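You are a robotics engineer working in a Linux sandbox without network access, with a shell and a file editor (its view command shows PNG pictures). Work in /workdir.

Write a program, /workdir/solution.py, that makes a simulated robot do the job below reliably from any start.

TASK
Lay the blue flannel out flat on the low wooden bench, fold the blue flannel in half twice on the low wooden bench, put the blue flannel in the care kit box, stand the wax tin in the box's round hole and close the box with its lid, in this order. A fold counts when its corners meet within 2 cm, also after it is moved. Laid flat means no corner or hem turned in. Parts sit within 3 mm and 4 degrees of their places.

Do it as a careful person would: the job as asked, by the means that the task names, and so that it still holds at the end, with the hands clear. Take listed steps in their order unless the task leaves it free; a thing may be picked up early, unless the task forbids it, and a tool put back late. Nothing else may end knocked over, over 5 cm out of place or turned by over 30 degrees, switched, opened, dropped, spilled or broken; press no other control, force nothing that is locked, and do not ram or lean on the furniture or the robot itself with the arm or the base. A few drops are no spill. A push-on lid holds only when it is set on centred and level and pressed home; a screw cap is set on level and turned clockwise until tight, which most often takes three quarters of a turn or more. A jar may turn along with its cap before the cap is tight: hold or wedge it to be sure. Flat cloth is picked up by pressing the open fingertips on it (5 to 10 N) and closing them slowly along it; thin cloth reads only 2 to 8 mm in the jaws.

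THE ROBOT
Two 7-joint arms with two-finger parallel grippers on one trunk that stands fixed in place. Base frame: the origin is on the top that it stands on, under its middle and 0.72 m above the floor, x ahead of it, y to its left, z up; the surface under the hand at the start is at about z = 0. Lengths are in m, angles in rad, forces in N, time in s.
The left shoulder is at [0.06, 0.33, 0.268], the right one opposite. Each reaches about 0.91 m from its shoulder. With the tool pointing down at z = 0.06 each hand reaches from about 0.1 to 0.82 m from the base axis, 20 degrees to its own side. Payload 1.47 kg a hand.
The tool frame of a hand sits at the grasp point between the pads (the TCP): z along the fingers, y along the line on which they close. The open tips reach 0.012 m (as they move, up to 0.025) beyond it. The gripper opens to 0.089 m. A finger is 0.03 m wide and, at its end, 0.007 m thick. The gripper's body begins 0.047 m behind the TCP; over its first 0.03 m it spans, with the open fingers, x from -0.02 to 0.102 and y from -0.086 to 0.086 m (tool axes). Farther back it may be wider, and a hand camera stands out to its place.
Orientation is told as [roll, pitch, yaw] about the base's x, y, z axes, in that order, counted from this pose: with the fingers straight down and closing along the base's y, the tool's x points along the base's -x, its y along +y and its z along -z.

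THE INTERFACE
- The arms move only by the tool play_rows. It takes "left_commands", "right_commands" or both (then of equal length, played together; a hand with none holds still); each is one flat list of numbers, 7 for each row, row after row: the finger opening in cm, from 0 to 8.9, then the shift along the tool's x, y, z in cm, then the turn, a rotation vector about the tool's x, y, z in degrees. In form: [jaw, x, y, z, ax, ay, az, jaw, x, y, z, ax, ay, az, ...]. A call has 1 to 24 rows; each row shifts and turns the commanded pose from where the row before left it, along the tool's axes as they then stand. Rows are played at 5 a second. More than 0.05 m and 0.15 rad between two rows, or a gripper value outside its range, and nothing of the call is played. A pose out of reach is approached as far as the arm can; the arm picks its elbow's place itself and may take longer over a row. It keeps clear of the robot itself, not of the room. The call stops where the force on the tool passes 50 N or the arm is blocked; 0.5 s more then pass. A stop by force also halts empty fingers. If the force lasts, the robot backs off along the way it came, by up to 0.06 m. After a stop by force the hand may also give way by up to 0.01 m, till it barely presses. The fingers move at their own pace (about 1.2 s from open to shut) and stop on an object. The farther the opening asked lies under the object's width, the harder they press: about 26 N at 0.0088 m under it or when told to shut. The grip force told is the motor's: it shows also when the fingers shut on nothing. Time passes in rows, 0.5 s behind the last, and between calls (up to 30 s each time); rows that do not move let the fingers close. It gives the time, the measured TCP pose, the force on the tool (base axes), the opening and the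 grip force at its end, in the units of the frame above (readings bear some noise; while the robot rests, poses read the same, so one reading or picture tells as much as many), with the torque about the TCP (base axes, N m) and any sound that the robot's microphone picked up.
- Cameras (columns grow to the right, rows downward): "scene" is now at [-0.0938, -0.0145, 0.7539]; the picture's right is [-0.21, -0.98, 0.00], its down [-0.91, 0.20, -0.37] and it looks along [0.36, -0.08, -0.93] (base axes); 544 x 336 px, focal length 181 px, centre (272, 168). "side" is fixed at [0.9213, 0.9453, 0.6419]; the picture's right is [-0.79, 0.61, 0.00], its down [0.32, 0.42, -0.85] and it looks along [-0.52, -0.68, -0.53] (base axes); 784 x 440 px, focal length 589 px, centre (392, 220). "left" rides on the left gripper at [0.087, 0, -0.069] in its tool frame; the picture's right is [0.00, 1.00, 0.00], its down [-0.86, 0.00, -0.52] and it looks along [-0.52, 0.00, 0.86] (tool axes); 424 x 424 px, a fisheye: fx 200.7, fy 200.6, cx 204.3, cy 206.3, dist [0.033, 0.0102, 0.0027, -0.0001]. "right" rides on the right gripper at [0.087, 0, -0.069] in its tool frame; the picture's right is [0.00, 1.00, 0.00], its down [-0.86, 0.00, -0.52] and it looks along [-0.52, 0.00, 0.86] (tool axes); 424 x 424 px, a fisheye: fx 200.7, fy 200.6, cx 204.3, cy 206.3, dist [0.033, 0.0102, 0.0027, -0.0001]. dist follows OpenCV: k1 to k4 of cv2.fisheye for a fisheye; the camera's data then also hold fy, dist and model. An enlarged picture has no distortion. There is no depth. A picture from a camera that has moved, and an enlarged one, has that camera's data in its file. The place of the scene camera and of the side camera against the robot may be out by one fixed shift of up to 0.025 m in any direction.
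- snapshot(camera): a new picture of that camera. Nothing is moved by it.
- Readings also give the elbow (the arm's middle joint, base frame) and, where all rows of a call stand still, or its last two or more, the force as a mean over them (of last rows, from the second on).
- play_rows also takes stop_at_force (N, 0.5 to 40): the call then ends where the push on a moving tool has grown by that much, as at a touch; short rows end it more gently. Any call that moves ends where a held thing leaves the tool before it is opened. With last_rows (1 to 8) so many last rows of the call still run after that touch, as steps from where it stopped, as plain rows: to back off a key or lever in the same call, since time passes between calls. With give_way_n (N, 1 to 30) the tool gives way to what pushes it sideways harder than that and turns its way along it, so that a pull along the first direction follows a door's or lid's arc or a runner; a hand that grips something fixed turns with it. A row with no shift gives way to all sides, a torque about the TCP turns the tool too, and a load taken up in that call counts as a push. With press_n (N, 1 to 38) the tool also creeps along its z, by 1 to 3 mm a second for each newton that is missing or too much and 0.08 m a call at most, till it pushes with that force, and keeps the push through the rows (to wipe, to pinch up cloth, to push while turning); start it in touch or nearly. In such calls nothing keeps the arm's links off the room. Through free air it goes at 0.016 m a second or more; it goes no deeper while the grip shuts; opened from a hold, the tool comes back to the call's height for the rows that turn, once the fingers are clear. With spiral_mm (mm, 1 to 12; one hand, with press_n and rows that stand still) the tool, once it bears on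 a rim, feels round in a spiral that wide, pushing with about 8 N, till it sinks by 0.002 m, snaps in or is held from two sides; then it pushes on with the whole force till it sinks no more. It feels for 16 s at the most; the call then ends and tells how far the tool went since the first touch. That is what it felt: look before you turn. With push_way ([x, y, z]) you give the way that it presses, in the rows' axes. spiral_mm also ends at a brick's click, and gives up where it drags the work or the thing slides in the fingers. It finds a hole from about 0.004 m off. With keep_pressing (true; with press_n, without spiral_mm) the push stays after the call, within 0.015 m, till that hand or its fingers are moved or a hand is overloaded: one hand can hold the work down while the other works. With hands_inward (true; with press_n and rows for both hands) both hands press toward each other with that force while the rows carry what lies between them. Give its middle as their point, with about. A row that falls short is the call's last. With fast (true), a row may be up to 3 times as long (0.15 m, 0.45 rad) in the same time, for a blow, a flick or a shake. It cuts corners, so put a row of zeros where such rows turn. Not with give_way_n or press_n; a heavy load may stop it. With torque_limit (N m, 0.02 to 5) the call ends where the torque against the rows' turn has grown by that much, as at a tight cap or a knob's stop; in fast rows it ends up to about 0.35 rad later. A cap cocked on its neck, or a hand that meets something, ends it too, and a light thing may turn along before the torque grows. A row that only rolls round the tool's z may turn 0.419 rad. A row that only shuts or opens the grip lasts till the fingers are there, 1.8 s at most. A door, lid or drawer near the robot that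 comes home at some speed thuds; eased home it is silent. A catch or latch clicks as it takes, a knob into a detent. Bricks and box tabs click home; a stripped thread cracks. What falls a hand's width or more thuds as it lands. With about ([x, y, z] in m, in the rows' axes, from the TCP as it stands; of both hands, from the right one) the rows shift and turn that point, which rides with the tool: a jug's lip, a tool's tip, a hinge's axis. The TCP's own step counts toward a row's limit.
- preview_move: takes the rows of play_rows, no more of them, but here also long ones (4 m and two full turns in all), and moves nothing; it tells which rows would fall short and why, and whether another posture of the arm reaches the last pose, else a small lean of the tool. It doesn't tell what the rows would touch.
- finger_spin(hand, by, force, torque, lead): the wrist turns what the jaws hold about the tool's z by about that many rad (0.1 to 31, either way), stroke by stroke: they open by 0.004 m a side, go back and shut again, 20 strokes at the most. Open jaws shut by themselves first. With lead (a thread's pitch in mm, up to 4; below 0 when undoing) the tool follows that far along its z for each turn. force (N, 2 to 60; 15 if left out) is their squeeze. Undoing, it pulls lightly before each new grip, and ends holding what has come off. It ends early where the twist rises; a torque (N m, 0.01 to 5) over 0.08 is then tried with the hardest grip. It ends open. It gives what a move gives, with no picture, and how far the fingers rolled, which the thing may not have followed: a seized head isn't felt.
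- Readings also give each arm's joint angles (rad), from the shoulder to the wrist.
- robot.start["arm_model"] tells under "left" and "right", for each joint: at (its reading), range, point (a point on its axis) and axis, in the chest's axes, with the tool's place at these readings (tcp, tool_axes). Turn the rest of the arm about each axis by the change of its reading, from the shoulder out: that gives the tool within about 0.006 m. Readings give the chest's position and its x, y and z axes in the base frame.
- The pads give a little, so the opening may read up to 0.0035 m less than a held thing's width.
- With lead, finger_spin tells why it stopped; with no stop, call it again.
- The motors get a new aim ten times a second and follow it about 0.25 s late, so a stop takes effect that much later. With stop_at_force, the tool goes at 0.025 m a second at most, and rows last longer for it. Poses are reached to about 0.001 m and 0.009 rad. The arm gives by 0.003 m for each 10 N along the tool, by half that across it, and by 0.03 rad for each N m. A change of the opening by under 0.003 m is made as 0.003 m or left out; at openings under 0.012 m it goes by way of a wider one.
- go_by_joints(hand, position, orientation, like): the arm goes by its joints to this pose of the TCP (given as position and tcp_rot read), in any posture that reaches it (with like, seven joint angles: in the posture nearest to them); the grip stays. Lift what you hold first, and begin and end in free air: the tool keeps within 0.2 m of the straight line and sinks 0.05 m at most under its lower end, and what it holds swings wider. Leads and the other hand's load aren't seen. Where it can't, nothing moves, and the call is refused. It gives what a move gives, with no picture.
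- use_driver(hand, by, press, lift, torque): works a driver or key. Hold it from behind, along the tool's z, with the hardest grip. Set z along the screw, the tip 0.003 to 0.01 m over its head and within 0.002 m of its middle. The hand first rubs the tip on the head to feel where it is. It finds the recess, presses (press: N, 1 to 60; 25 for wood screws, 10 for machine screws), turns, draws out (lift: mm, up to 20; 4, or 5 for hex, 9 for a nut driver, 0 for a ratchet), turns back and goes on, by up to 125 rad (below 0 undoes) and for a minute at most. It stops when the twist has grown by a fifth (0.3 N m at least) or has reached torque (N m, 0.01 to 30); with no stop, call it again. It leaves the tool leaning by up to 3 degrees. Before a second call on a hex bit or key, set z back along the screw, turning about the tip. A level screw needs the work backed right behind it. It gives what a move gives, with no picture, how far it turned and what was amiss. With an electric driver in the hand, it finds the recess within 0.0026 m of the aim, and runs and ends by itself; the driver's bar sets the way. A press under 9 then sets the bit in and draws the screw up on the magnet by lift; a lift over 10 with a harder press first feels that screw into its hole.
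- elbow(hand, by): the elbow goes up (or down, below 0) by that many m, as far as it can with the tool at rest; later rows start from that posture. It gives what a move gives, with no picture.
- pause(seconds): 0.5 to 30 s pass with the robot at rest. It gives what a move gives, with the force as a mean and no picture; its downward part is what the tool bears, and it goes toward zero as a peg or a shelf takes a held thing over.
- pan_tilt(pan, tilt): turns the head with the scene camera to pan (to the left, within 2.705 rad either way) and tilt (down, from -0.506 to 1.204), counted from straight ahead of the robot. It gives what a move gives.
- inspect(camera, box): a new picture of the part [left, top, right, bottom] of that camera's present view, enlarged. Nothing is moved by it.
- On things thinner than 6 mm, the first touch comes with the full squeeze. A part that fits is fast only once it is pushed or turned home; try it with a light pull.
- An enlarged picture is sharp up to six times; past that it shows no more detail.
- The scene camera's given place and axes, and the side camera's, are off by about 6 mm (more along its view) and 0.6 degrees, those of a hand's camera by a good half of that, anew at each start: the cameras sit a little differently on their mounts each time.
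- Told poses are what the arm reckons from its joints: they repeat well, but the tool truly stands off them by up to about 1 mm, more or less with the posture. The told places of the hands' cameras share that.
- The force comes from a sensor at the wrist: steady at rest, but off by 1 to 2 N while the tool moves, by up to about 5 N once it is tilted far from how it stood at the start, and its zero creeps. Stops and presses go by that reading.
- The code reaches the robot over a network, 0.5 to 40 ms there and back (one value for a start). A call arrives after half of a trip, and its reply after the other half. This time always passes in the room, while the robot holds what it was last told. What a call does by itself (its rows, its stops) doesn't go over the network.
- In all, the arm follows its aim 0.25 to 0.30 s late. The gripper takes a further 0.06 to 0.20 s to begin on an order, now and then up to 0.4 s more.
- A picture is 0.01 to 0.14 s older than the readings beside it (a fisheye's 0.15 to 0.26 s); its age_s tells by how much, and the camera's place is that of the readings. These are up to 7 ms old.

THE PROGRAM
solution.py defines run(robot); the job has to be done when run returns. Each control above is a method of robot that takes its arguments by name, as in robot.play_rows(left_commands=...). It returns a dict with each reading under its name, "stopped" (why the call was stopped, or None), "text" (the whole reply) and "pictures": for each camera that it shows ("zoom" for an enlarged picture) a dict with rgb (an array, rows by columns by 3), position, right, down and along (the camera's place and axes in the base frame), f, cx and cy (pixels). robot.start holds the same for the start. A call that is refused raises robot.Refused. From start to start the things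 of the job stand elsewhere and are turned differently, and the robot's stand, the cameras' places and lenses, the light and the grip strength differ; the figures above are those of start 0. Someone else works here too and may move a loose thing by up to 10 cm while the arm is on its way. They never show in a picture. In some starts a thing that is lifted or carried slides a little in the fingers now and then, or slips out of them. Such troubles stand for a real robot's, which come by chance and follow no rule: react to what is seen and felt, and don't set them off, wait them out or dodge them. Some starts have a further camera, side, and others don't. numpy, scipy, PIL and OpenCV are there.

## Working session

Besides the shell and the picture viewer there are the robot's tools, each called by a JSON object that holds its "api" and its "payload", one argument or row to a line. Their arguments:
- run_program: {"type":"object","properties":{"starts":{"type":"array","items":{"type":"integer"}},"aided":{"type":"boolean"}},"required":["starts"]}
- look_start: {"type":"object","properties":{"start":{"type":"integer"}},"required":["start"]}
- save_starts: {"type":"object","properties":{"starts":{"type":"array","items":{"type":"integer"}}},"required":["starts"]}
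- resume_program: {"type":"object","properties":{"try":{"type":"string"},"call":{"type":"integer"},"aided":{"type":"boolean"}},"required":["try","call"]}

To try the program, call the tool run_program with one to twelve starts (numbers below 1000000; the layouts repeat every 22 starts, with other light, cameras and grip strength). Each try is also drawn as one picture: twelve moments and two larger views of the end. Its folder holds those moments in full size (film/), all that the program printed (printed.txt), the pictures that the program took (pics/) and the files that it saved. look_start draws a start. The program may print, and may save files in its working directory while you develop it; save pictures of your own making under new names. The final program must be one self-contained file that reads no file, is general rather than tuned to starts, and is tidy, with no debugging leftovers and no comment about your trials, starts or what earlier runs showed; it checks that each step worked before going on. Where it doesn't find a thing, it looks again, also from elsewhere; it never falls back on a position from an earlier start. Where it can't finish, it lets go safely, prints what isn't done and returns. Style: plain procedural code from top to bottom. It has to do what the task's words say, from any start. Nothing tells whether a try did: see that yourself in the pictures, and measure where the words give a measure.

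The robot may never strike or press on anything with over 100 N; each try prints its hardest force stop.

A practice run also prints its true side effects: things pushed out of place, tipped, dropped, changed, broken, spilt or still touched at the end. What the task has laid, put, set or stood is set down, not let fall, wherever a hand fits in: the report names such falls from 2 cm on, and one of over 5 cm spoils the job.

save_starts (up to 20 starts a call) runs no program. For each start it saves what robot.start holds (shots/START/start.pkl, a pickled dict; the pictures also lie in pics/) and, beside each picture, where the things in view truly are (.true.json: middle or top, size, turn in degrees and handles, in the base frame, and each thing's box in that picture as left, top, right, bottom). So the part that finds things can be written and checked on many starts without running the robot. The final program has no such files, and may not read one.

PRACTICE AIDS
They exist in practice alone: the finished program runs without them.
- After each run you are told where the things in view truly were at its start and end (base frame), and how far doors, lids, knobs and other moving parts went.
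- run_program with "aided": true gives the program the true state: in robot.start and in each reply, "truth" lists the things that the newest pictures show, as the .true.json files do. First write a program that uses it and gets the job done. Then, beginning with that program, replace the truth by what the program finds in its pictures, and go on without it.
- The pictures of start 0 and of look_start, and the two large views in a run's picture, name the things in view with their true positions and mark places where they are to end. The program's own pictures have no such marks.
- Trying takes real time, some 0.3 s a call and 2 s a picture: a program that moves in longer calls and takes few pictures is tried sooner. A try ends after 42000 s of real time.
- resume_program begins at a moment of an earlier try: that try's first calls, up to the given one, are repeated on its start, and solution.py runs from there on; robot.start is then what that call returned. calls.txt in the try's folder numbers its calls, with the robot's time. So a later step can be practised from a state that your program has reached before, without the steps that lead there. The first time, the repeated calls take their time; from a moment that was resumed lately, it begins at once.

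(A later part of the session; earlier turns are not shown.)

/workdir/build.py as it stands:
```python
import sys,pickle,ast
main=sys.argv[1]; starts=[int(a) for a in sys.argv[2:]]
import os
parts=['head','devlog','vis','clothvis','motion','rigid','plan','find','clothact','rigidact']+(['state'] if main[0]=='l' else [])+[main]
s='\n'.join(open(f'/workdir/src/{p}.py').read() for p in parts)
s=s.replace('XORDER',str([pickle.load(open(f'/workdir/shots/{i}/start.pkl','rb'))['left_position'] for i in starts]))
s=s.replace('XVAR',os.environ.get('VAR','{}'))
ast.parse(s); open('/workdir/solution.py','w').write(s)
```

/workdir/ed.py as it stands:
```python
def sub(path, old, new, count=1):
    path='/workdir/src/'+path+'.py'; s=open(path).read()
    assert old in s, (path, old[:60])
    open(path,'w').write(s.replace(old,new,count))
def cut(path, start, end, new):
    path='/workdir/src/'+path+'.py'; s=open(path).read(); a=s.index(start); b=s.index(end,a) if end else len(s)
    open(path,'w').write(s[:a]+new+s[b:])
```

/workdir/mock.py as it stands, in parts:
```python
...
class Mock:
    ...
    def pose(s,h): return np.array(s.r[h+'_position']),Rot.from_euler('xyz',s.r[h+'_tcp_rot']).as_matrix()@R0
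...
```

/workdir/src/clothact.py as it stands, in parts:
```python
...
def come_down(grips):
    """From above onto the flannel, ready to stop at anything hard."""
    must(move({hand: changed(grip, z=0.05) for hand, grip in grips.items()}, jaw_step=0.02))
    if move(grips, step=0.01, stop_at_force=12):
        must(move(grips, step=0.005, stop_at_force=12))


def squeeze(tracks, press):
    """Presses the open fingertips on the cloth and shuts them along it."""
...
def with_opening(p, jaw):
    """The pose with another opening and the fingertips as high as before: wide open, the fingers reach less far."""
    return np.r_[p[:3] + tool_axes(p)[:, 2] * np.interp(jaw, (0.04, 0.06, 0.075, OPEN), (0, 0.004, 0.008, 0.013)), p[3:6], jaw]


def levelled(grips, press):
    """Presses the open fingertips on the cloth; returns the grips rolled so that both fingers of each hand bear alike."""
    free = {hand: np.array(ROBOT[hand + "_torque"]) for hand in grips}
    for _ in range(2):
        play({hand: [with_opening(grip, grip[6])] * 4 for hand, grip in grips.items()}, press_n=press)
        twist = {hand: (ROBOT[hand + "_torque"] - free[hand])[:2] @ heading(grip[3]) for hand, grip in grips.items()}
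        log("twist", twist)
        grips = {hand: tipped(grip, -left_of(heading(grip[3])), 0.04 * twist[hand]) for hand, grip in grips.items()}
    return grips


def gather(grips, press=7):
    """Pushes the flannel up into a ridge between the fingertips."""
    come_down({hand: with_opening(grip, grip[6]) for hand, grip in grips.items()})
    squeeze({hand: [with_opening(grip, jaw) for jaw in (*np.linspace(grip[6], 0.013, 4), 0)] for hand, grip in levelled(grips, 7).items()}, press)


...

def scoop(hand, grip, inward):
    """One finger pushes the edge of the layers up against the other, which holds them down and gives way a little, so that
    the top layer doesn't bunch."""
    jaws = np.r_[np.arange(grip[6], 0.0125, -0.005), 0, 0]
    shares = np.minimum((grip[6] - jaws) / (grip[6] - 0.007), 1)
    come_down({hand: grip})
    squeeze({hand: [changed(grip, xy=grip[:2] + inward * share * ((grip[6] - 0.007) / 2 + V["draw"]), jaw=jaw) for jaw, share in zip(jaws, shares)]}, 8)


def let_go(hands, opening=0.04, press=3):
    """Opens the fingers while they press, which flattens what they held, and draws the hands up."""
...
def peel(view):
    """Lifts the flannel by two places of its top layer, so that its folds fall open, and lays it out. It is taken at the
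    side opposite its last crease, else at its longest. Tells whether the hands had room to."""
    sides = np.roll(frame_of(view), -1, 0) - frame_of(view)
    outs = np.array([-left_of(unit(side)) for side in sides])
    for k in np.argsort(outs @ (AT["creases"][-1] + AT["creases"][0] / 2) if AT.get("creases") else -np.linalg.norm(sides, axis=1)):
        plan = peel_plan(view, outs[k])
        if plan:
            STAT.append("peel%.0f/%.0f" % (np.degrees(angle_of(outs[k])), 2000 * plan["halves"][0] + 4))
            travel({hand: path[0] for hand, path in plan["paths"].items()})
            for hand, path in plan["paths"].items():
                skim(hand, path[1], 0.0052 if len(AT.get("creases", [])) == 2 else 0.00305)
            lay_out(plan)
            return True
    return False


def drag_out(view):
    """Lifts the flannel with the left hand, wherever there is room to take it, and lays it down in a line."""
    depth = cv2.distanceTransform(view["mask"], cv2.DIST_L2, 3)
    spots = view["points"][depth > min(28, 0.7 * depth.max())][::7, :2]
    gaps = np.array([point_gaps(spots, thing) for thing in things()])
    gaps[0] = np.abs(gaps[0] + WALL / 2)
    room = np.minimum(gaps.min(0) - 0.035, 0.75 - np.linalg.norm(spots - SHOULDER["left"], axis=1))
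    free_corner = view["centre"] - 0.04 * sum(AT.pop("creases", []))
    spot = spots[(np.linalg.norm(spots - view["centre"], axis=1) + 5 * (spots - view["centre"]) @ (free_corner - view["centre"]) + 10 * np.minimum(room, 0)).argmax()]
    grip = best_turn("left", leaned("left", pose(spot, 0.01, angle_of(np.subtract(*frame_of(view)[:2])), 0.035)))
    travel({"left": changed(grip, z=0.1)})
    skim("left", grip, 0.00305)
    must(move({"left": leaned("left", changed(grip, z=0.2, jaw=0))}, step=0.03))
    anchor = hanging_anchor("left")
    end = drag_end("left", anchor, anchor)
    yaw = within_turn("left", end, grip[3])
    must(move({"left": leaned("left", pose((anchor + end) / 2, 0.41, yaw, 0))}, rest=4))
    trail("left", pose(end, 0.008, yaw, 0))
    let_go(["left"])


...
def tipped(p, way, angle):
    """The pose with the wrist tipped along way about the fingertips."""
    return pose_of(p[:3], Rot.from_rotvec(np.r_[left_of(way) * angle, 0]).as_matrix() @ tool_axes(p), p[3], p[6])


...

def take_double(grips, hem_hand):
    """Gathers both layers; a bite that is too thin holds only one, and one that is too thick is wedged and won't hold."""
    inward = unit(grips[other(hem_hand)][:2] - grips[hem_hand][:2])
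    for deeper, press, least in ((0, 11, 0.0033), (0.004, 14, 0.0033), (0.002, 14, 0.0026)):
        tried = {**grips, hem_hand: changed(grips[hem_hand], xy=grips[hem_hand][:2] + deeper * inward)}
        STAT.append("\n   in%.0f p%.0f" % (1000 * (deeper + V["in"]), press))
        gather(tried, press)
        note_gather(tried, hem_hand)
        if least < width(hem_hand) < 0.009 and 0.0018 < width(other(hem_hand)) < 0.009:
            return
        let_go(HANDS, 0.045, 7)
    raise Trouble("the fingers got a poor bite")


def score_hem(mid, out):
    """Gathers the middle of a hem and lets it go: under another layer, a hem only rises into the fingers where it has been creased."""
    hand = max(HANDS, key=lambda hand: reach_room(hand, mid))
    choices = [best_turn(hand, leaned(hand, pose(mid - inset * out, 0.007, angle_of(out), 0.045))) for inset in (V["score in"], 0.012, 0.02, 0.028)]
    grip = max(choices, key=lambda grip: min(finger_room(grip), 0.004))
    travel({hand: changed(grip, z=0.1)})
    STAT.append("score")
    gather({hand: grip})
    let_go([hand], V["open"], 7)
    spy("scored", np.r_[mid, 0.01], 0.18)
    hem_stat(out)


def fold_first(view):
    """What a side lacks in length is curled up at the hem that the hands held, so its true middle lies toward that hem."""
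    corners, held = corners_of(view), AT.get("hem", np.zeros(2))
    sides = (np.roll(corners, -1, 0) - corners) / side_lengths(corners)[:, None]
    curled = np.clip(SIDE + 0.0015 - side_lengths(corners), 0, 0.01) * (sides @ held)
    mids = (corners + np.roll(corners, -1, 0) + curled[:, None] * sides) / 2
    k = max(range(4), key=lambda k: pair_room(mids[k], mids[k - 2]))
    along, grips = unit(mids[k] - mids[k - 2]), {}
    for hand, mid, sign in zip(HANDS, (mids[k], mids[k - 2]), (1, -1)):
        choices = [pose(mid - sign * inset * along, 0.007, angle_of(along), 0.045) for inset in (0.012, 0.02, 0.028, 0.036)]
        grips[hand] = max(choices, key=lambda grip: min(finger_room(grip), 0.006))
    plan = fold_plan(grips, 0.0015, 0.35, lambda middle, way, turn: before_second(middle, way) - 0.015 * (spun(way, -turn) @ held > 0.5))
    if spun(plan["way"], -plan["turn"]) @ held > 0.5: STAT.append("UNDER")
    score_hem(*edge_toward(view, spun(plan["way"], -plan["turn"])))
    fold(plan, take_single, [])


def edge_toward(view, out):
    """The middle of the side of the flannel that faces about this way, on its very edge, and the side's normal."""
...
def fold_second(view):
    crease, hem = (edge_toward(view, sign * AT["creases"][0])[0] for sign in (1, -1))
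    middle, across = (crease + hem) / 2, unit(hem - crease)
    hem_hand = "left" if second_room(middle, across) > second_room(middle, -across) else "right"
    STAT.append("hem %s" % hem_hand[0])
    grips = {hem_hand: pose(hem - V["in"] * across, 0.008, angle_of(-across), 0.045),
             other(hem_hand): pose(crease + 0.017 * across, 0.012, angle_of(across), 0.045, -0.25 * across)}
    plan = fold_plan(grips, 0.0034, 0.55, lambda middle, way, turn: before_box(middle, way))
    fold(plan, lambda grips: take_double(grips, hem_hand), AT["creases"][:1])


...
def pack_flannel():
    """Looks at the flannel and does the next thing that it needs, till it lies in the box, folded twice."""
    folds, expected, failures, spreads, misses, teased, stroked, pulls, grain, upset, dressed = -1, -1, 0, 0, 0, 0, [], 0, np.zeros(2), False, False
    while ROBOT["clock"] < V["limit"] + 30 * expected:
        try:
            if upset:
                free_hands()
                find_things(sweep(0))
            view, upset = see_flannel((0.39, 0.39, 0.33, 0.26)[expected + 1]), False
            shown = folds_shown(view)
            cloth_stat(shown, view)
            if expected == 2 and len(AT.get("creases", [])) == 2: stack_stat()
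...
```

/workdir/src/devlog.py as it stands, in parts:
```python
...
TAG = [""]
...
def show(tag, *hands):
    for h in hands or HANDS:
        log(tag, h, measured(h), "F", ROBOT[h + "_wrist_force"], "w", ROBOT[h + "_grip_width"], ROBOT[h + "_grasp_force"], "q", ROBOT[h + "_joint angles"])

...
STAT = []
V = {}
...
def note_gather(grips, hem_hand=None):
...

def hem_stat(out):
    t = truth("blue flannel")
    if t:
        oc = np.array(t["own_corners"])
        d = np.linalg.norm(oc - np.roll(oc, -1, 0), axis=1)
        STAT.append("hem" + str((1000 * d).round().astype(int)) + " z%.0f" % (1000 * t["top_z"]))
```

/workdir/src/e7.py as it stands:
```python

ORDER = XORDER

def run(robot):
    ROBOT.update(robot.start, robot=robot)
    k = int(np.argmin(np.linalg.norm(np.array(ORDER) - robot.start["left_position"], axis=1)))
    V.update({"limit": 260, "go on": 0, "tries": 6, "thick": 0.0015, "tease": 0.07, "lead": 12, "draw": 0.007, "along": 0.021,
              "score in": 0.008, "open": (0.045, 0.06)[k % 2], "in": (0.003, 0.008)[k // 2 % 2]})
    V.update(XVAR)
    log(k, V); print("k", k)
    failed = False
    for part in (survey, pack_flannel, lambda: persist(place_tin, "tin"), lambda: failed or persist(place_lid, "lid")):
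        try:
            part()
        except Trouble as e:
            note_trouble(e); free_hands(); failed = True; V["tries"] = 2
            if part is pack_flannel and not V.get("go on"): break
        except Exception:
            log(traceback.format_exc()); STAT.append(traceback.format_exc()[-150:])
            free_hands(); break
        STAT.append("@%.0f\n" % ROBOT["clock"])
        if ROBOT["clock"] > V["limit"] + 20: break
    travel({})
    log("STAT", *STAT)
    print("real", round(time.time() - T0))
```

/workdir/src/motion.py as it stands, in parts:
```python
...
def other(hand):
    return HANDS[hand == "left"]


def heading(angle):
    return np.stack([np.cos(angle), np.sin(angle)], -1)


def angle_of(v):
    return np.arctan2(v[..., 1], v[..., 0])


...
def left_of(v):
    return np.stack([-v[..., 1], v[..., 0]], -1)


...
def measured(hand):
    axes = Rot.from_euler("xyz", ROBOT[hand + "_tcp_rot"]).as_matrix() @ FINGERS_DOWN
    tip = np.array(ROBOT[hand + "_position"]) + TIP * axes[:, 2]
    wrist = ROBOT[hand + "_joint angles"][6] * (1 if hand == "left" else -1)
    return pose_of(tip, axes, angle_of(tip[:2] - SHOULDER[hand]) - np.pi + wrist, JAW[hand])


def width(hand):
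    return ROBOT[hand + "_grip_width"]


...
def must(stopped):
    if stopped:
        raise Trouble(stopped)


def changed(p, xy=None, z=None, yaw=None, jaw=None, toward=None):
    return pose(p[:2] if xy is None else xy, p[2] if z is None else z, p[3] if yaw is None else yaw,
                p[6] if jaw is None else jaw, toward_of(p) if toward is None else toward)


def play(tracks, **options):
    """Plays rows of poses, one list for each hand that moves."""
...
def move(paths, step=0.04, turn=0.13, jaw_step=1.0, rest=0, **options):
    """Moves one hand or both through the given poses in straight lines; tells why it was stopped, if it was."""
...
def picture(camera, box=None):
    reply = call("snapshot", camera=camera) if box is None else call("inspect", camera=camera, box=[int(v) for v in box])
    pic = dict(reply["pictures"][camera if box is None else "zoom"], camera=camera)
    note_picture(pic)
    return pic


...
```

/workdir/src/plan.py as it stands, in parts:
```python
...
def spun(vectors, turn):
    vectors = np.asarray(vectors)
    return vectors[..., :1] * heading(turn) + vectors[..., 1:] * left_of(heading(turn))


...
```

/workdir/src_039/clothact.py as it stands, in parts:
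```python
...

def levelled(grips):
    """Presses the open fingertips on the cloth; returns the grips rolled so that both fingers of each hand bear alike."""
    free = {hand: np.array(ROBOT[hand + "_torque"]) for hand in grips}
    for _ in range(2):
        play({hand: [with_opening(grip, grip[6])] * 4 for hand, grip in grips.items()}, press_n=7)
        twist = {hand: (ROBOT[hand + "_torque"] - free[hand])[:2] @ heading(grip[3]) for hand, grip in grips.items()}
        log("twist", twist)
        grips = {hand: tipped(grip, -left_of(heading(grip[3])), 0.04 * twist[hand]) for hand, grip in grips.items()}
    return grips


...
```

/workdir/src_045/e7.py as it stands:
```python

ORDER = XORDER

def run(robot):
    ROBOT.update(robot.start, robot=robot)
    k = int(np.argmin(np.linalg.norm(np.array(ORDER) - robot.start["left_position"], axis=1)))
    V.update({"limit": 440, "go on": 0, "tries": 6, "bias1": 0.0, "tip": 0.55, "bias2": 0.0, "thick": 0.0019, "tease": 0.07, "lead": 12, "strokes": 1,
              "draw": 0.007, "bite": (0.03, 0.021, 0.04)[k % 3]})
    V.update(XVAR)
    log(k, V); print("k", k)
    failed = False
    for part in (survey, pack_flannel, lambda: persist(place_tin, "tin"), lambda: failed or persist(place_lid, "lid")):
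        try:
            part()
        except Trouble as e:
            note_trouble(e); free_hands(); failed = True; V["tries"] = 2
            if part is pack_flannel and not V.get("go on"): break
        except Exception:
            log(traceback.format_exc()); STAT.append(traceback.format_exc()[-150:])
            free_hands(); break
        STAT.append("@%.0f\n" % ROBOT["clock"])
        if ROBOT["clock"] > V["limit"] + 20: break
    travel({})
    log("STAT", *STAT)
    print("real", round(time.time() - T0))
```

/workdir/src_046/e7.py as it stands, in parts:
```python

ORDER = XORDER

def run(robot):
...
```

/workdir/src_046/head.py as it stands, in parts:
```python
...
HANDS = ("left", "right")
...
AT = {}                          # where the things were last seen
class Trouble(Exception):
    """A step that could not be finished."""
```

```bash
cd /workdir; for d in runs/034_start4 runs/035_start4 runs/036_start4 runs/041_start0 runs/042_start1; do echo $d; head -2 $d/log.txt | cut -c1-80; grep -E "^\[" $d/log.txt | tail -1 | cut -c1-60; ls -l --time-style=full-iso $d/solution.py $d/calls.txt | awk '{print $6,$7}'; done; cat src/l5.py | head -80; ./st.sh 044 220 | sed -n '/start19/,/start20/p'; ./st.sh 043 220 | sed -n '/start3$/,/start4/p'
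```

```text
runs/034_start4
[ 173.0   993] landing [0.42 0.03] way 8 turn -30 [0.0249 0.061  0.0212] 0.024
[ 173.0   993] fold paths {'left': array([[ 0.3484,  0.1361,  0.01  , -2.4822, -
[ 222.6  1644] STAT way8 turn-30 r4.1 l7.5 sym127,-154,-163,
1970-01-01 00:00:00.000000000
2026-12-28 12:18:58.424503791
runs/035_start4
[ 173.0    12] landing [0.4  0.02] way 23 turn -15 [-0.0003  0.0724 -0.0034] 0.0
[ 173.0    12] fold paths {'left': array([[ 0.357 ,  0.1576,  0.008 , -0.9124,  
[ 216.8   530] STAT way23 turn-15 sym125,-120,-127,119 sym12
1970-01-01 00:00:00.000000000
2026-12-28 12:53:51.013410597
runs/036_start4
[ 173.0    12] landing [0.42 0.02] way 15 turn -22 [0.0121 0.0597 0.0022] 0.025
[ 173.0    12] fold paths {'left': array([[ 0.3606,  0.1529,  0.008 , -0.9123,  
[ 215.2   508] STAT way15 turn-22 l4.9/r4.3 sym125,-116,-120
1970-01-01 00:00:00.000000000
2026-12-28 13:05:10.161229574
runs/041_start0
1970-01-01 00:00:00.000000000
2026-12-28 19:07:34.473891137
runs/042_start1
1970-01-01 00:00:00.000000000
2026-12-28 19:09:48.696731814

def fold_necked(view):
    crease, hem = (edge_toward(view, sign * AT["creases"][0], V["u"] * left_of(AT["creases"][0]))[0] for sign in (1, -1))
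    middle, across = (crease + hem) / 2, unit(hem - crease)
    hem_hand = "left" if second_room(middle, across) > second_room(middle, -across) else "right"
    ends = {hem_hand: hem, other(hem_hand): crease}
    grips = side_by_side(ends, unit(ends["left"] - ends["right"]))
    lean = V["lean"]
    grips[other(hem_hand)][6] = V["crease"]
    flat = changed(grips[hem_hand], xy=hem + (0.015 - V["over"]) * across, z=0.008, jaw=V["open"], toward=V["lean0"] * across)
    grips[hem_hand] = changed(flat, xy=hem + (0.015 * np.cos(lean) - V["depth"]) * across, z=0.0025 + 0.015 * np.sin(lean), toward=lean * across)
    thick, tip, hang = 0.0034, V["tip"], (SIDE - V["open"]) / 2
    landing = ((hang + 0.08, hang + 0.029, 0), (hang - 0.01, hang - 0.015, 0.3 * tip), (0.025, 0.019 + thick, tip), (0, 0.008 + thick, tip))
    middle, way, turn = landing_place(grips, landing, before_box)
    pivot, crease, paths = (grips["left"][:2] + grips["right"][:2]) / 2, middle + (CREASE - (V["open"] - 0.045) / 2) * way, {}
    for hand, grip in grips.items():
        higher = (0.015 * np.sin(lean) - 0.0037) * (hand == hem_hand)
        down = [tipped(changed(carried(grip, pivot, crease - behind * way, turn), z=z + higher, jaw=0), way, t) for behind, z, t in landing]
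        top = changed(grip, z=down[0][2], jaw=0)
        paths[hand] = np.array([flat if hand == hem_hand else grip, grip, top, carried(top, pivot, (pivot + crease - landing[0][0] * way) / 2, turn / 2)] + down)
    paths = best_turns(paths)
    if paths is None:
        raise Trouble("the hands have no room to fold")
    log("fold paths", paths, way_gap(paths["left"], paths["right"]))
    STAT.append("way%.0f turn%.0f" % (np.degrees(angle_of(way)), np.degrees(turn)))
    travel({hand: changed(path[0], z=0.1) for hand, path in paths.items()})
    grips = {hand: path[0] for hand, path in paths.items()}
    come_down({hand: with_opening(grip, grip[6]) for hand, grip in grips.items()})
    level = levelled(grips)
    rows = round(V["open"] / 0.01)
    squeeze({hand: [with_opening(grip, jaw) for jaw in (*np.linspace(grip[6], 0.013, rows), 0)] for hand, grip in level.items()}, 7)
    note_gather(grips, hem_hand)
    if width(hem_hand) > 0.0075:
        spy("fold ridge", np.r_[hem, 0.02], 0.1)
        neck = changed(paths[hem_hand][1], jaw=V["gap"])
        must(move({hem_hand: [changed(measured(hem_hand), z=0.005), changed(measured(hem_hand), z=0.006, jaw=V["gap"]), neck]}, turn=0.1))
        must(move({hem_hand: changed(neck, jaw=0)}, rest=2))
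        for _ in range(2):
            if ROBOT[hem_hand + "_grasp_force"] < 15:
                call("pause", seconds=0.6)
        note_bite(HANDS)
        note_gather(grips, hem_hand)
    else:
        paths[hem_hand] = np.array([changed(tipped(p, -spun(across, t), lean), z=p[2] - (0.015 * np.sin(lean) - 0.001)) for p, t in zip(paths[hem_hand], (0, 0, 0, turn / 2, turn, turn, turn, turn))])
        log(paths[hem_hand])
    spy("fold pinched", np.r_[hem, 0.02], 0.1)
    AT["flannel"], AT["creases"] = middle, [spun(AT["creases"][0], turn), way]
    must(move({hand: path[2:5] for hand, path in paths.items()}, step=0.025, rest=2))
    note_bite(paths)
    TAG[0] = "gathered"; picture(hem_hand, (110, 150, 310, 350))
    spy("fold top", np.mean([path[4][:3] for path in paths.values()], 0) - [0, 0, 0.06], 0.18)
    must(move({hand: path[5:] for hand, path in paths.items()}, step=0.02))
    spy("fold landed", np.r_[middle, 0.01], 0.15)
    leave_crease(HANDS, way, V["open"] / 2 + 0.013, 0.006, 0.036)
    spy("fold left", np.r_[middle, 0.01], 0.15)


def run(robot):
    restore(robot)
    V.update({"open": 0.07, "crease": 0.065, "gap": 0.018, "over": 0.012, "depth": 0.008, "lean": 0.35, "lean0": 0.0, "tip": 0.55, "u": 0, "box": 0, "inside": 0.032})
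    V.update(XVAR)
    try:
        view = see_flannel(0.33)
        fold_necked(view)
        if type(robot).__name__ == "Mock": robot.cloth = rectangle(AT["flannel"], angle_of(AT["creases"][0]), (0.148, 0.148))
        view = see_flannel(0.26); cloth_stat(folds_shown(view), view)
        if V["box"]:
            into_box(view)
            view = see_flannel(0.26); cloth_stat(folds_shown(view), view)
    except Trouble as e:
        note_trouble(e); free_hands()
    log("STAT", *STAT)
    print(*STAT, "real", round(time.time() - T0))
== start19
 29s s- a0.29 [ 79 113] o0.30 z62: (l2* r3)drag45 (60,60)z0.1 l2.7 (l2* r3) (60,60)z0.4 r3.6 span-8 
 112s s- a0.94 D46/40 [264 275 278 289] o0.93 z17: hem0 290 lx:54/rx:53 
 133s s0 a1.00 D23/21 [287 288 291 291] o0.97 z7: diag 13 in45 pull11.2 
 153s s0 a1.02 D3/1 [289 294 295 296] o1.00 z7: diag 13 in45 pull4.9 
 172s s0 a1.01 D-1/-3 [289 293 294 295] o0.99 z7: way-57 turn-15 tip0.35 l2.7/r2.7 sym-131,-130,126,131 l2.7/r2.7 
 213s s1 a0.52 [4 4] o0.51 z11: hem l way10 turn-22 tip0.55 
   in10 p11 l2.7/r4.0 sym132,-131,-132,126 
   in10 p14 l3.2/r4.8 sym131,-132,-133,125 l2.7/r4.0 
 274s s- a0.30 [54] o0.29 z28: 
  g3012 skim p1.0 g30 z13.9 l0.0 gathered(0 0 0 0) z11.8 lifted(0 0 0 0) w0.0 after(0 0 0 0) 
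  g3012 skim p3.5 g45 z9.7 l2.3 gathered(10 7 4 3) z4.6 lifted(27 1 1 5) w2.3 after(9 2 4 5) 
  g3012 skim p2.0 g30 z12.9 l0.0 gathered(0 0 0 1) z6.8 lifted(0 0 0 0) w0.0 after(5 4 3 4) 
  g3012 skim p1.0 g45 z15.4 l0.0 gathered(0 0 0 0) z12.8 lifted(0 0 0 0) w0.0 after(0 0 0 0) 
  g3012 skim p3.5 g30 z10.0 l0.0 gathered(7 4 4 3) z4.1 lifted(1 3 3 2) w0.0 after(1 2 3 2) 
  g3012 skim p2.0 g45 z13.6 l0.8 gathered(2 1 0 1) z4.7 lifted(1 0 0 0) w0.8 after(0 0 0 0) 
  s3012 slide p2.5 z11.7 z5.6 slid(0 0 0 0) 
  s3012 slide p1.0 z14.8 z13.1 slid(0 0 0 0) 
 424s s- a0.29 [49] o0.29 z27: skim p2.0 g40 z12.9 l0.0 skim p3.0 g40 z11.3 l0.0 skim p4.0 g40 z8.6 l0.0 skim p5.0 g40 z7.1 l0.0 skim p5.0 g40 z6.3 l1.3 l0.8 
 508s s- a0.29 [51] o0.29 z26: 
 510s s- a0.29 [51] o0.29 z26: (l0* rx)drag265 tease l0(60,30):70 
 541s s- a0.29 [51] o0.29 z26: (l0* rx)drag291 (60,32)z2.2 tease l0(60,32):70 LIMIT
== start20
== start3
 27s s- a0.30 [ 97 108] o0.29 z58: (l2* r3) tease l2(60,28):70 tease r3(60,18):70 share0.62 
 60s s- a0.35 [116 121 137 216] o0.35 z52: (l1* rx)drag320 tease l1(22,20):70 
 88s s- a0.42 [122 161 163 215] o0.41 z51: (l1* rx)drag357 (60,50)z1.9 tease l1(60,50):70 
 125s s- a0.59 [176 202 229 273] o0.58 z44: (lx* rx)drag175 (60,26)z2.4 tease lx(60,26):67 
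 158s s- a0.65 [180 219 238 287] o0.64 z28: (lx* r3) (60,28)z2.2 l1.2 
 195s s- a0.64 [179 223 232 284] o0.63 z28: (lx* r3) (60,28)z1.5 l3.6 (60,48)z0.8 r2.4 span270 
 261s s- a0.80 [205 261 273 292] o0.78 z26: hem0 284 lx:111/rx:33 
 286s s- a0.82 [236 253 270 282] o0.79 z26: (lx r0*)drag16 tease r0(60,48):70 
 318s s- a0.95 D5/8 [271 280 295 296] o0.93 z20: hem0 284 lx:43/r3:15 
 340s s0 a1.01 D15/17 [292 292 293 295] o0.98 z8: diag 13 in45 pull9.9 
 359s s0 a1.02 D-5/-2 [290 293 295 297] o1.00 z8: way-51 turn-15 tip0.35 l2.9/r2.9 sym-132,-131,127,131 l2.9/r2.9 
 398s s1 a0.52 [ 4 10] o0.51 z11: hem l way-7 turn-45 tip0.55 
   in10 p11 l2.9/r4.0 sym140,-142,-131,128 
   in15 p14 l2.9/r3.6 sym131,-136,-129,124 
   in10 p14 l2.9/r3.6 sym131,-136,-130,124 
   in3 p14 l4.0/r4.0 sym130,-133,-128,125 l2.4/r3.6 
 503s s- a0.31 [86] o0.30 z40: shake l3.6 LIMIT
== start4head: cannot open 'runs/041_start0/log.txt' for reading: No such file or directory
grep: runs/041_start0/log.txt: No such file or directory
head: cannot open 'runs/042_start1/log.txt' for reading: No such file or directory
grep: runs/042_start1/log.txt: No such file or directory
```

```bash
cd /workdir; cat > /tmp/p3.py <<'EOF'
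from ed import *
cut('clothact','def gather(grips, press=7):','def scoop','''def shutting(grip):
    return [with_opening(grip, jaw) for jaw in (*np.linspace(grip[6], 0.013, 4), 0)]


def gather(grips, press=7):
    """Pushes the flannel up into a ridge between the fingertips."""
    squeeze({hand: shutting(grip) for hand, grip in levelled(grips).items()}, press)


def skim(grips, most):
    """Gathers the top of the flannel alone, with no more push than it takes. A hand that gets too little tries again a
    little farther in, one that gets too much tries clear of the ridge that it has made."""
    for thickest in (most, most, most, 0.012):
        STAT.append("skim")
        gather(grips, 4.5)
        ways = {hand: left_of(heading(grip[3])) for hand, grip in grips.items()}
        grips = {hand: changed(grip, xy=grip[:2] + ways[hand] * np.copysign(0.023 if width(hand) > most else 0.005, ways[hand] @ (AT["flannel"] - grip[:2])))
                 for hand, grip in grips.items() if not 0.00195 < width(hand) < thickest}
        if not grips:
            return
        let_go(grips, 0.035)
    raise Trouble("the fingers caught nothing")


''')
cut('clothact','def levelled','    free = ','''def levelled(grips):
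    """Presses the open fingertips on the cloth; returns the grips rolled so that both fingers of each hand bear alike."""
    come_down({hand: with_opening(grip, grip[6]) for hand, grip in grips.items()})
''')
sub('clothact','[with_opening(grip, grip[6])] * 4 for hand, grip in grips.items()}, press_n=press)','[with_opening(grip, grip[6])] * 4 for hand, grip in grips.items()}, press_n=7)')
sub('clothact','''            for hand, path in plan["paths"].items():
                skim(hand, path[1], 0.0052 if len(AT.get("creases", [])) == 2 else 0.00305)''','''            skim({hand: path[1] for hand, path in plan["paths"].items()}, 0.0052 if len(AT.get("creases", [])) == 2 else 0.0033)''')
sub('clothact','skim("left", grip, 0.00305)','skim({"left": grip}, 0.0033)')
cut('clothact','def take_double','def fold_first','''def take_double(grips, hem_hand):
    """Gathers both layers. At the hems the lower one would stay behind, so the upper is first slid inward; then the hand
    rolls outward, and the corners of its pads bear on the bared edge of the lower one."""
    crease_hand, inward = other(hem_hand), heading(grips[hem_hand][3])
    for least in (0.0033, 0.0033, 0.0026):
        STAT.append("\\n   d%.0f r%.2f" % (1000 * V["drag"], V["roll"]))
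        level = levelled({**grips, hem_hand: changed(grips[hem_hand], xy=grips[hem_hand][:2] - V["drag"] * inward, z=0.008, toward=(0, 0))})
        start, holding = (changed(level[hand], z=measured(hand)[2]) for hand in (hem_hand, crease_hand))
        note_view(hem_hand, "landed")
        slid = changed(start, xy=grips[hem_hand][:2])
        play({hem_hand: [start] * 2 + list(np.linspace(start, slid, 6)), crease_hand: [holding] * 8}, press_n=V["light"])
        note_view(hem_hand, "slid")
        rolled = changed(tipped(slid, -inward, V["roll"]), z=slid[2] + 0.015 * V["roll"] - 0.001)
        play({hem_hand: list(np.linspace(slid, rolled, 4)), crease_hand: [holding] * 4}, press_n=V["light"])
        note_view(hem_hand, "rolled")
        rolled, holding = changed(rolled, z=measured(hem_hand)[2] + 0.001), changed(holding, z=measured(crease_hand)[2] + 0.001)
        if V["twice"]:
            squeeze({hem_hand: shutting(rolled)}, 7)
            note_view(hem_hand, "scored")
            play({hem_hand: [rolled if k else changed(rolled, jaw=0) for k in range(3)]}, press_n=5)
            play({hem_hand: list(np.linspace(rolled, slid, 4)) + list(np.linspace(slid, start, 5))}, press_n=V["light"])
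            note_view(hem_hand, "back")
            squeeze({hem_hand: shutting(changed(start, z=start[2] + 0.001)), crease_hand: shutting(holding)}, 11)
            must(move({hem_hand: changed(tipped(measured(hem_hand), -inward, V["roll"]), z=0.01)}))
        else:
            squeeze({hem_hand: shutting(rolled), crease_hand: shutting(holding)}, 8)
        note_gather(grips, hem_hand)
        if least < width(hem_hand) < 0.009 and 0.0018 < width(crease_hand) < 0.009:
            return
        let_go(HANDS, 0.045, 7)
    raise Trouble("the fingers got a poor bite")


''')
sub('clothact','''    score_hem(*edge_toward(view, spun(plan["way"], -plan["turn"])))\n''','')
sub('clothact','pose(hem - V["in"] * across, 0.008, angle_of(-across), 0.045),','pose(hem - (V["in"] + 0.015 * np.cos(V["roll"])) * across, 0.012, angle_of(-across), 0.045, V["roll"] * across),')
cut('devlog','def hem_stat',None,'''def note_view(hand, tag):
    TAG[0] = "take " + tag
    show(tag, hand)
    picture(hand, (130, 200, 290, 360))
''')
cut('e7','              "score in"','    V.update(XVAR)','''              "light": 3, **({"drag": 0.010, "roll": 0.3, "in": 0.0055, "twice": 0}, {"drag": 0.013, "roll": 0.2, "in": 0.007, "twice": 0}, {"drag": 0.013, "roll": 0.2, "in": 0.007, "twice": 1})[k % 3]})
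''')
sub('e7','"limit": 260','"limit": 235')
EOF
PYTHONPATH=. python3 /tmp/p3.py; python3 build.py e7 1 2 3 4 5 8 9 10 11 19 13 16; (python3 mock.py 1 > /tmp/m1.txt 2>&1 &  python3 mock.py 3 > /tmp/m2.txt 2>&1; wait); cat /tmp/m1.txt /tmp/m2.txt | cut -c1-260; grep -E "landed left|slid|rolled|back left|gathered left" /tmp/mock3/log.txt | cut -c1-120; cat seq.py
```

```text
k 0
real 27
1 @17
 
 19s sNone a0.29 [130 130 194 194] o0.99 z10: pair(l2* r3)drag58 (60,60)z1.3 l4.0 pair(l0* r1)drag0 (60,60)z1.3 r4.0 span267 
 73s sNone a0.96 D0/0 [280 280 296 296] o0.99 z10: hem0 296 l0:39/r1:39 
 87s s0 a1.01 D17/17 [296 296 296 296] o0.99 z10: diag 31 in45 pull9.8 
 101s s0 a1.01 D17/16 [296 296 296 296] o0.99 z10: diag 31 in45 pull9.6 
 115s s0 a1.01 D17/16 [296 296 296 296] o0.99 z10: diag 31 in45 pull9.6 
 129s s0 a1.02 D17/17 [296 296 296 296] o0.99 z10: way-51 turn-7 tip0.35 l4.0/r4.0 sym148,148,-148,-148 l4.0/r4.0 
 153s s1 a0.51 [0 0] o0.99 z10: hem l way-6 turn-45 tip0.55 
   d10 r0.30 l4.0/r4.0 sym-148,148,148,-148 l4.0/r4.0 
 181s s2 a0.26 [148 148 150 150] o0.99 z10: 0(-74 75 z0) 1(74 75 z0) 2(74 -75 z0) 3(-74 -75 z0) dress5 stop F0.0 
 192s s2 a0.26 [148 148 150 150] o0.99 z10: 0(-74 75 z0) 1(74 75 z0) 2(74 -75 z0) 3(-74 -75 z0) l4.0 l4.0 l4.0 
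 212s s2 a0.24 [150 150 150 150] o0.99 z10: 0(-75 75 z0) 1(75 75 z0) 2(75 -75 z0) 3(-75 -75 z0) dress5 stop F0.0 
 224s s2 a0.24 [150 150 150 150] o0.99 z10: 0(-75 75 z0) 1(75 75 z0) 2(75 -75 z0) 3(-75 -75 z0) @226
 l51.0 held x0.4 z-13.0 s1.16/1.48 touch-0.0 top18.0 tin off1.4 @258

k 2
real 26
3 @17
 
 19s sNone a0.29 [130 130 195 195] o0.99 z10: pair(l2* rx)drag187 (60,60)z1.3 l4.0 pair(l0* r1)drag0 (60,60)z1.3 r4.0 span267 
 74s sNone a0.96 D0/0 [280 280 296 296] o0.99 z10: hem0 296 l0:39/r1:39 
 88s s0 a1.01 D17/17 [296 296 296 296] o0.99 z10: diag 31 in45 pull9.9 
 102s s0 a1.01 D17/16 [296 296 296 296] o0.99 z10: diag 31 in45 pull9.6 
 116s s0 a1.01 D17/17 [296 296 296 296] o0.99 z10: diag 31 in45 pull9.9 
 130s s0 a1.01 D17/16 [296 296 296 296] o0.99 z10: way-51 turn-7 tip0.35 l4.0/r4.0 sym147,147,-149,-148 l4.0/r4.0 
 154s s1 a0.51 [0 0] o0.99 z10: hem l way-6 turn-45 tip0.55 
   d13 r0.20 l4.0 l4.0/r4.0 sym-148,148,148,-148 l4.0/r4.0 
 189s s2 a0.26 [148 148 150 150] o0.99 z10: 0(-74 75 z0) 1(74 75 z0) 2(74 -75 z0) 3(-74 -75 z0) dress5 stop F0.0 
 200s s2 a0.26 [148 148 150 150] o0.99 z10: 0(-74 75 z0) 1(74 75 z0) 2(74 -75 z0) 3(-74 -75 z0) l4.0 l4.0 l4.0 
 220s s2 a0.24 [150 150 150 150] o0.99 z10: 0(-75 75 z0) 1(75 75 z0) 2(75 -75 z0) 3(-75 -75 z0) dress5 stop F0.0 
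 231s s2 a0.24 [150 150 150 150] o0.99 z10: 0(-75 75 z0) 1(75 75 z0) 2(75 -75 z0) 3(-75 -75 z0) @233
 l51.0 held x-0.4 z-13.0 s1.15/1.48 touch-0.0 top18.0 tin off1.4 @266

[ 140.5    18] gathered left [ 0.4941  0.2587  0.0013 -2.3368  0.     -0.      0.    ] F [0.1, -0.2, 0.0] w 0.004 25 q [
[ 162.6    19] landed left [ 0.3693  0.2013  0.0013 -0.897   0.      0.      0.045 ] F [0.1, -0.2, 0.0] w 0.045 25 q [np
[ 164.7    19] slid left [ 0.3774  0.1911  0.0013 -0.897   0.      0.      0.045 ] F [0.1, -0.2, 0.0] w 0.045 25 q [np.f
[ 166.0    19] rolled left [ 0.3774  0.1911  0.0018 -0.897  -0.1563 -0.1248  0.045 ] F [0.1, -0.2, 0.0] w 0.045 25 q [np
[ 171.3    20] back left [ 0.3693  0.2013  0.0013 -0.897  -0.     -0.      0.045 ] F [0.1, -0.2, 0.0] w 0.045 25 q [np.f
[ 174.1    20] gathered left [ 0.3693  0.2013  0.01   -0.897  -0.1563 -0.1248  0.    ] F [0.1, -0.2, 0.0] w 0.004 25 q [
"""seq.py rundir t0 t1 tagregex cols height : montage of pictures in a time window"""
exec(open('/workdir/dev.py').read())
import re
ims=[]
for spec in sys.argv[4:]:
    d,t0,t1=spec.split(':'); d='runs/'+d.replace('_','_start')
    for e in events(d):
        if float(t0)<=e['clock']<=float(t1) and re.fullmatch(sys.argv[1],e['tag']):
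            im=cv2.imread(e['file']); im=(255*(im/255.)**0.55).astype(np.uint8) if e['tag']=='gathered' else im; H=int(sys.argv[3])
            if e['camera']=='side' and im.shape[1]>im.shape[0]*1.4: c=(im.shape[1]-int(im.shape[0]*1.4))//2; im=im[:,c:im.shape[1]-c]
            im=cv2.resize(im,(int(im.shape[1]*H/im.shape[0]),H),interpolation=cv2.INTER_AREA); ims.append(label(im,'%s %.0f %s'%(d[14:],e['clock'],e['tag'])))
n=int(sys.argv[2]); rows=[np.hstack(ims[k:k+n]) for k in range(0,len(ims),n)]; W=max(r.shape[1] for r in rows)
cv2.imwrite('/tmp/a.png',np.vstack([np.pad(r,((0,0),(0,W-r.shape[1]),(0,0))) for r in rows])); print(len(ims))
```

```bash
cd /workdir; sed -i 's/V\["limit"\] + 30 \* expected/V["limit"] + 50 * expected * (not dressed)/' src/clothact.py; sed -i 's/"limit": 235/"limit": 245/' src/e7.py; python3 build.py e7 1 2 3 4 5 8 9 10 11 19 13 16; grep -n "limit" solution.py
```

```text
1931:    while ROBOT["clock"] < V["limit"] + 50 * expected * (not dressed):
2166:    V.update({"limit": 245, "go on": 0, "tries": 6, "thick": 0.0015, "tease": 0.07, "lead": 12, "draw": 0.007, "along": 0.021,
2181:        if ROBOT["clock"] > V["limit"] + 20: break
```

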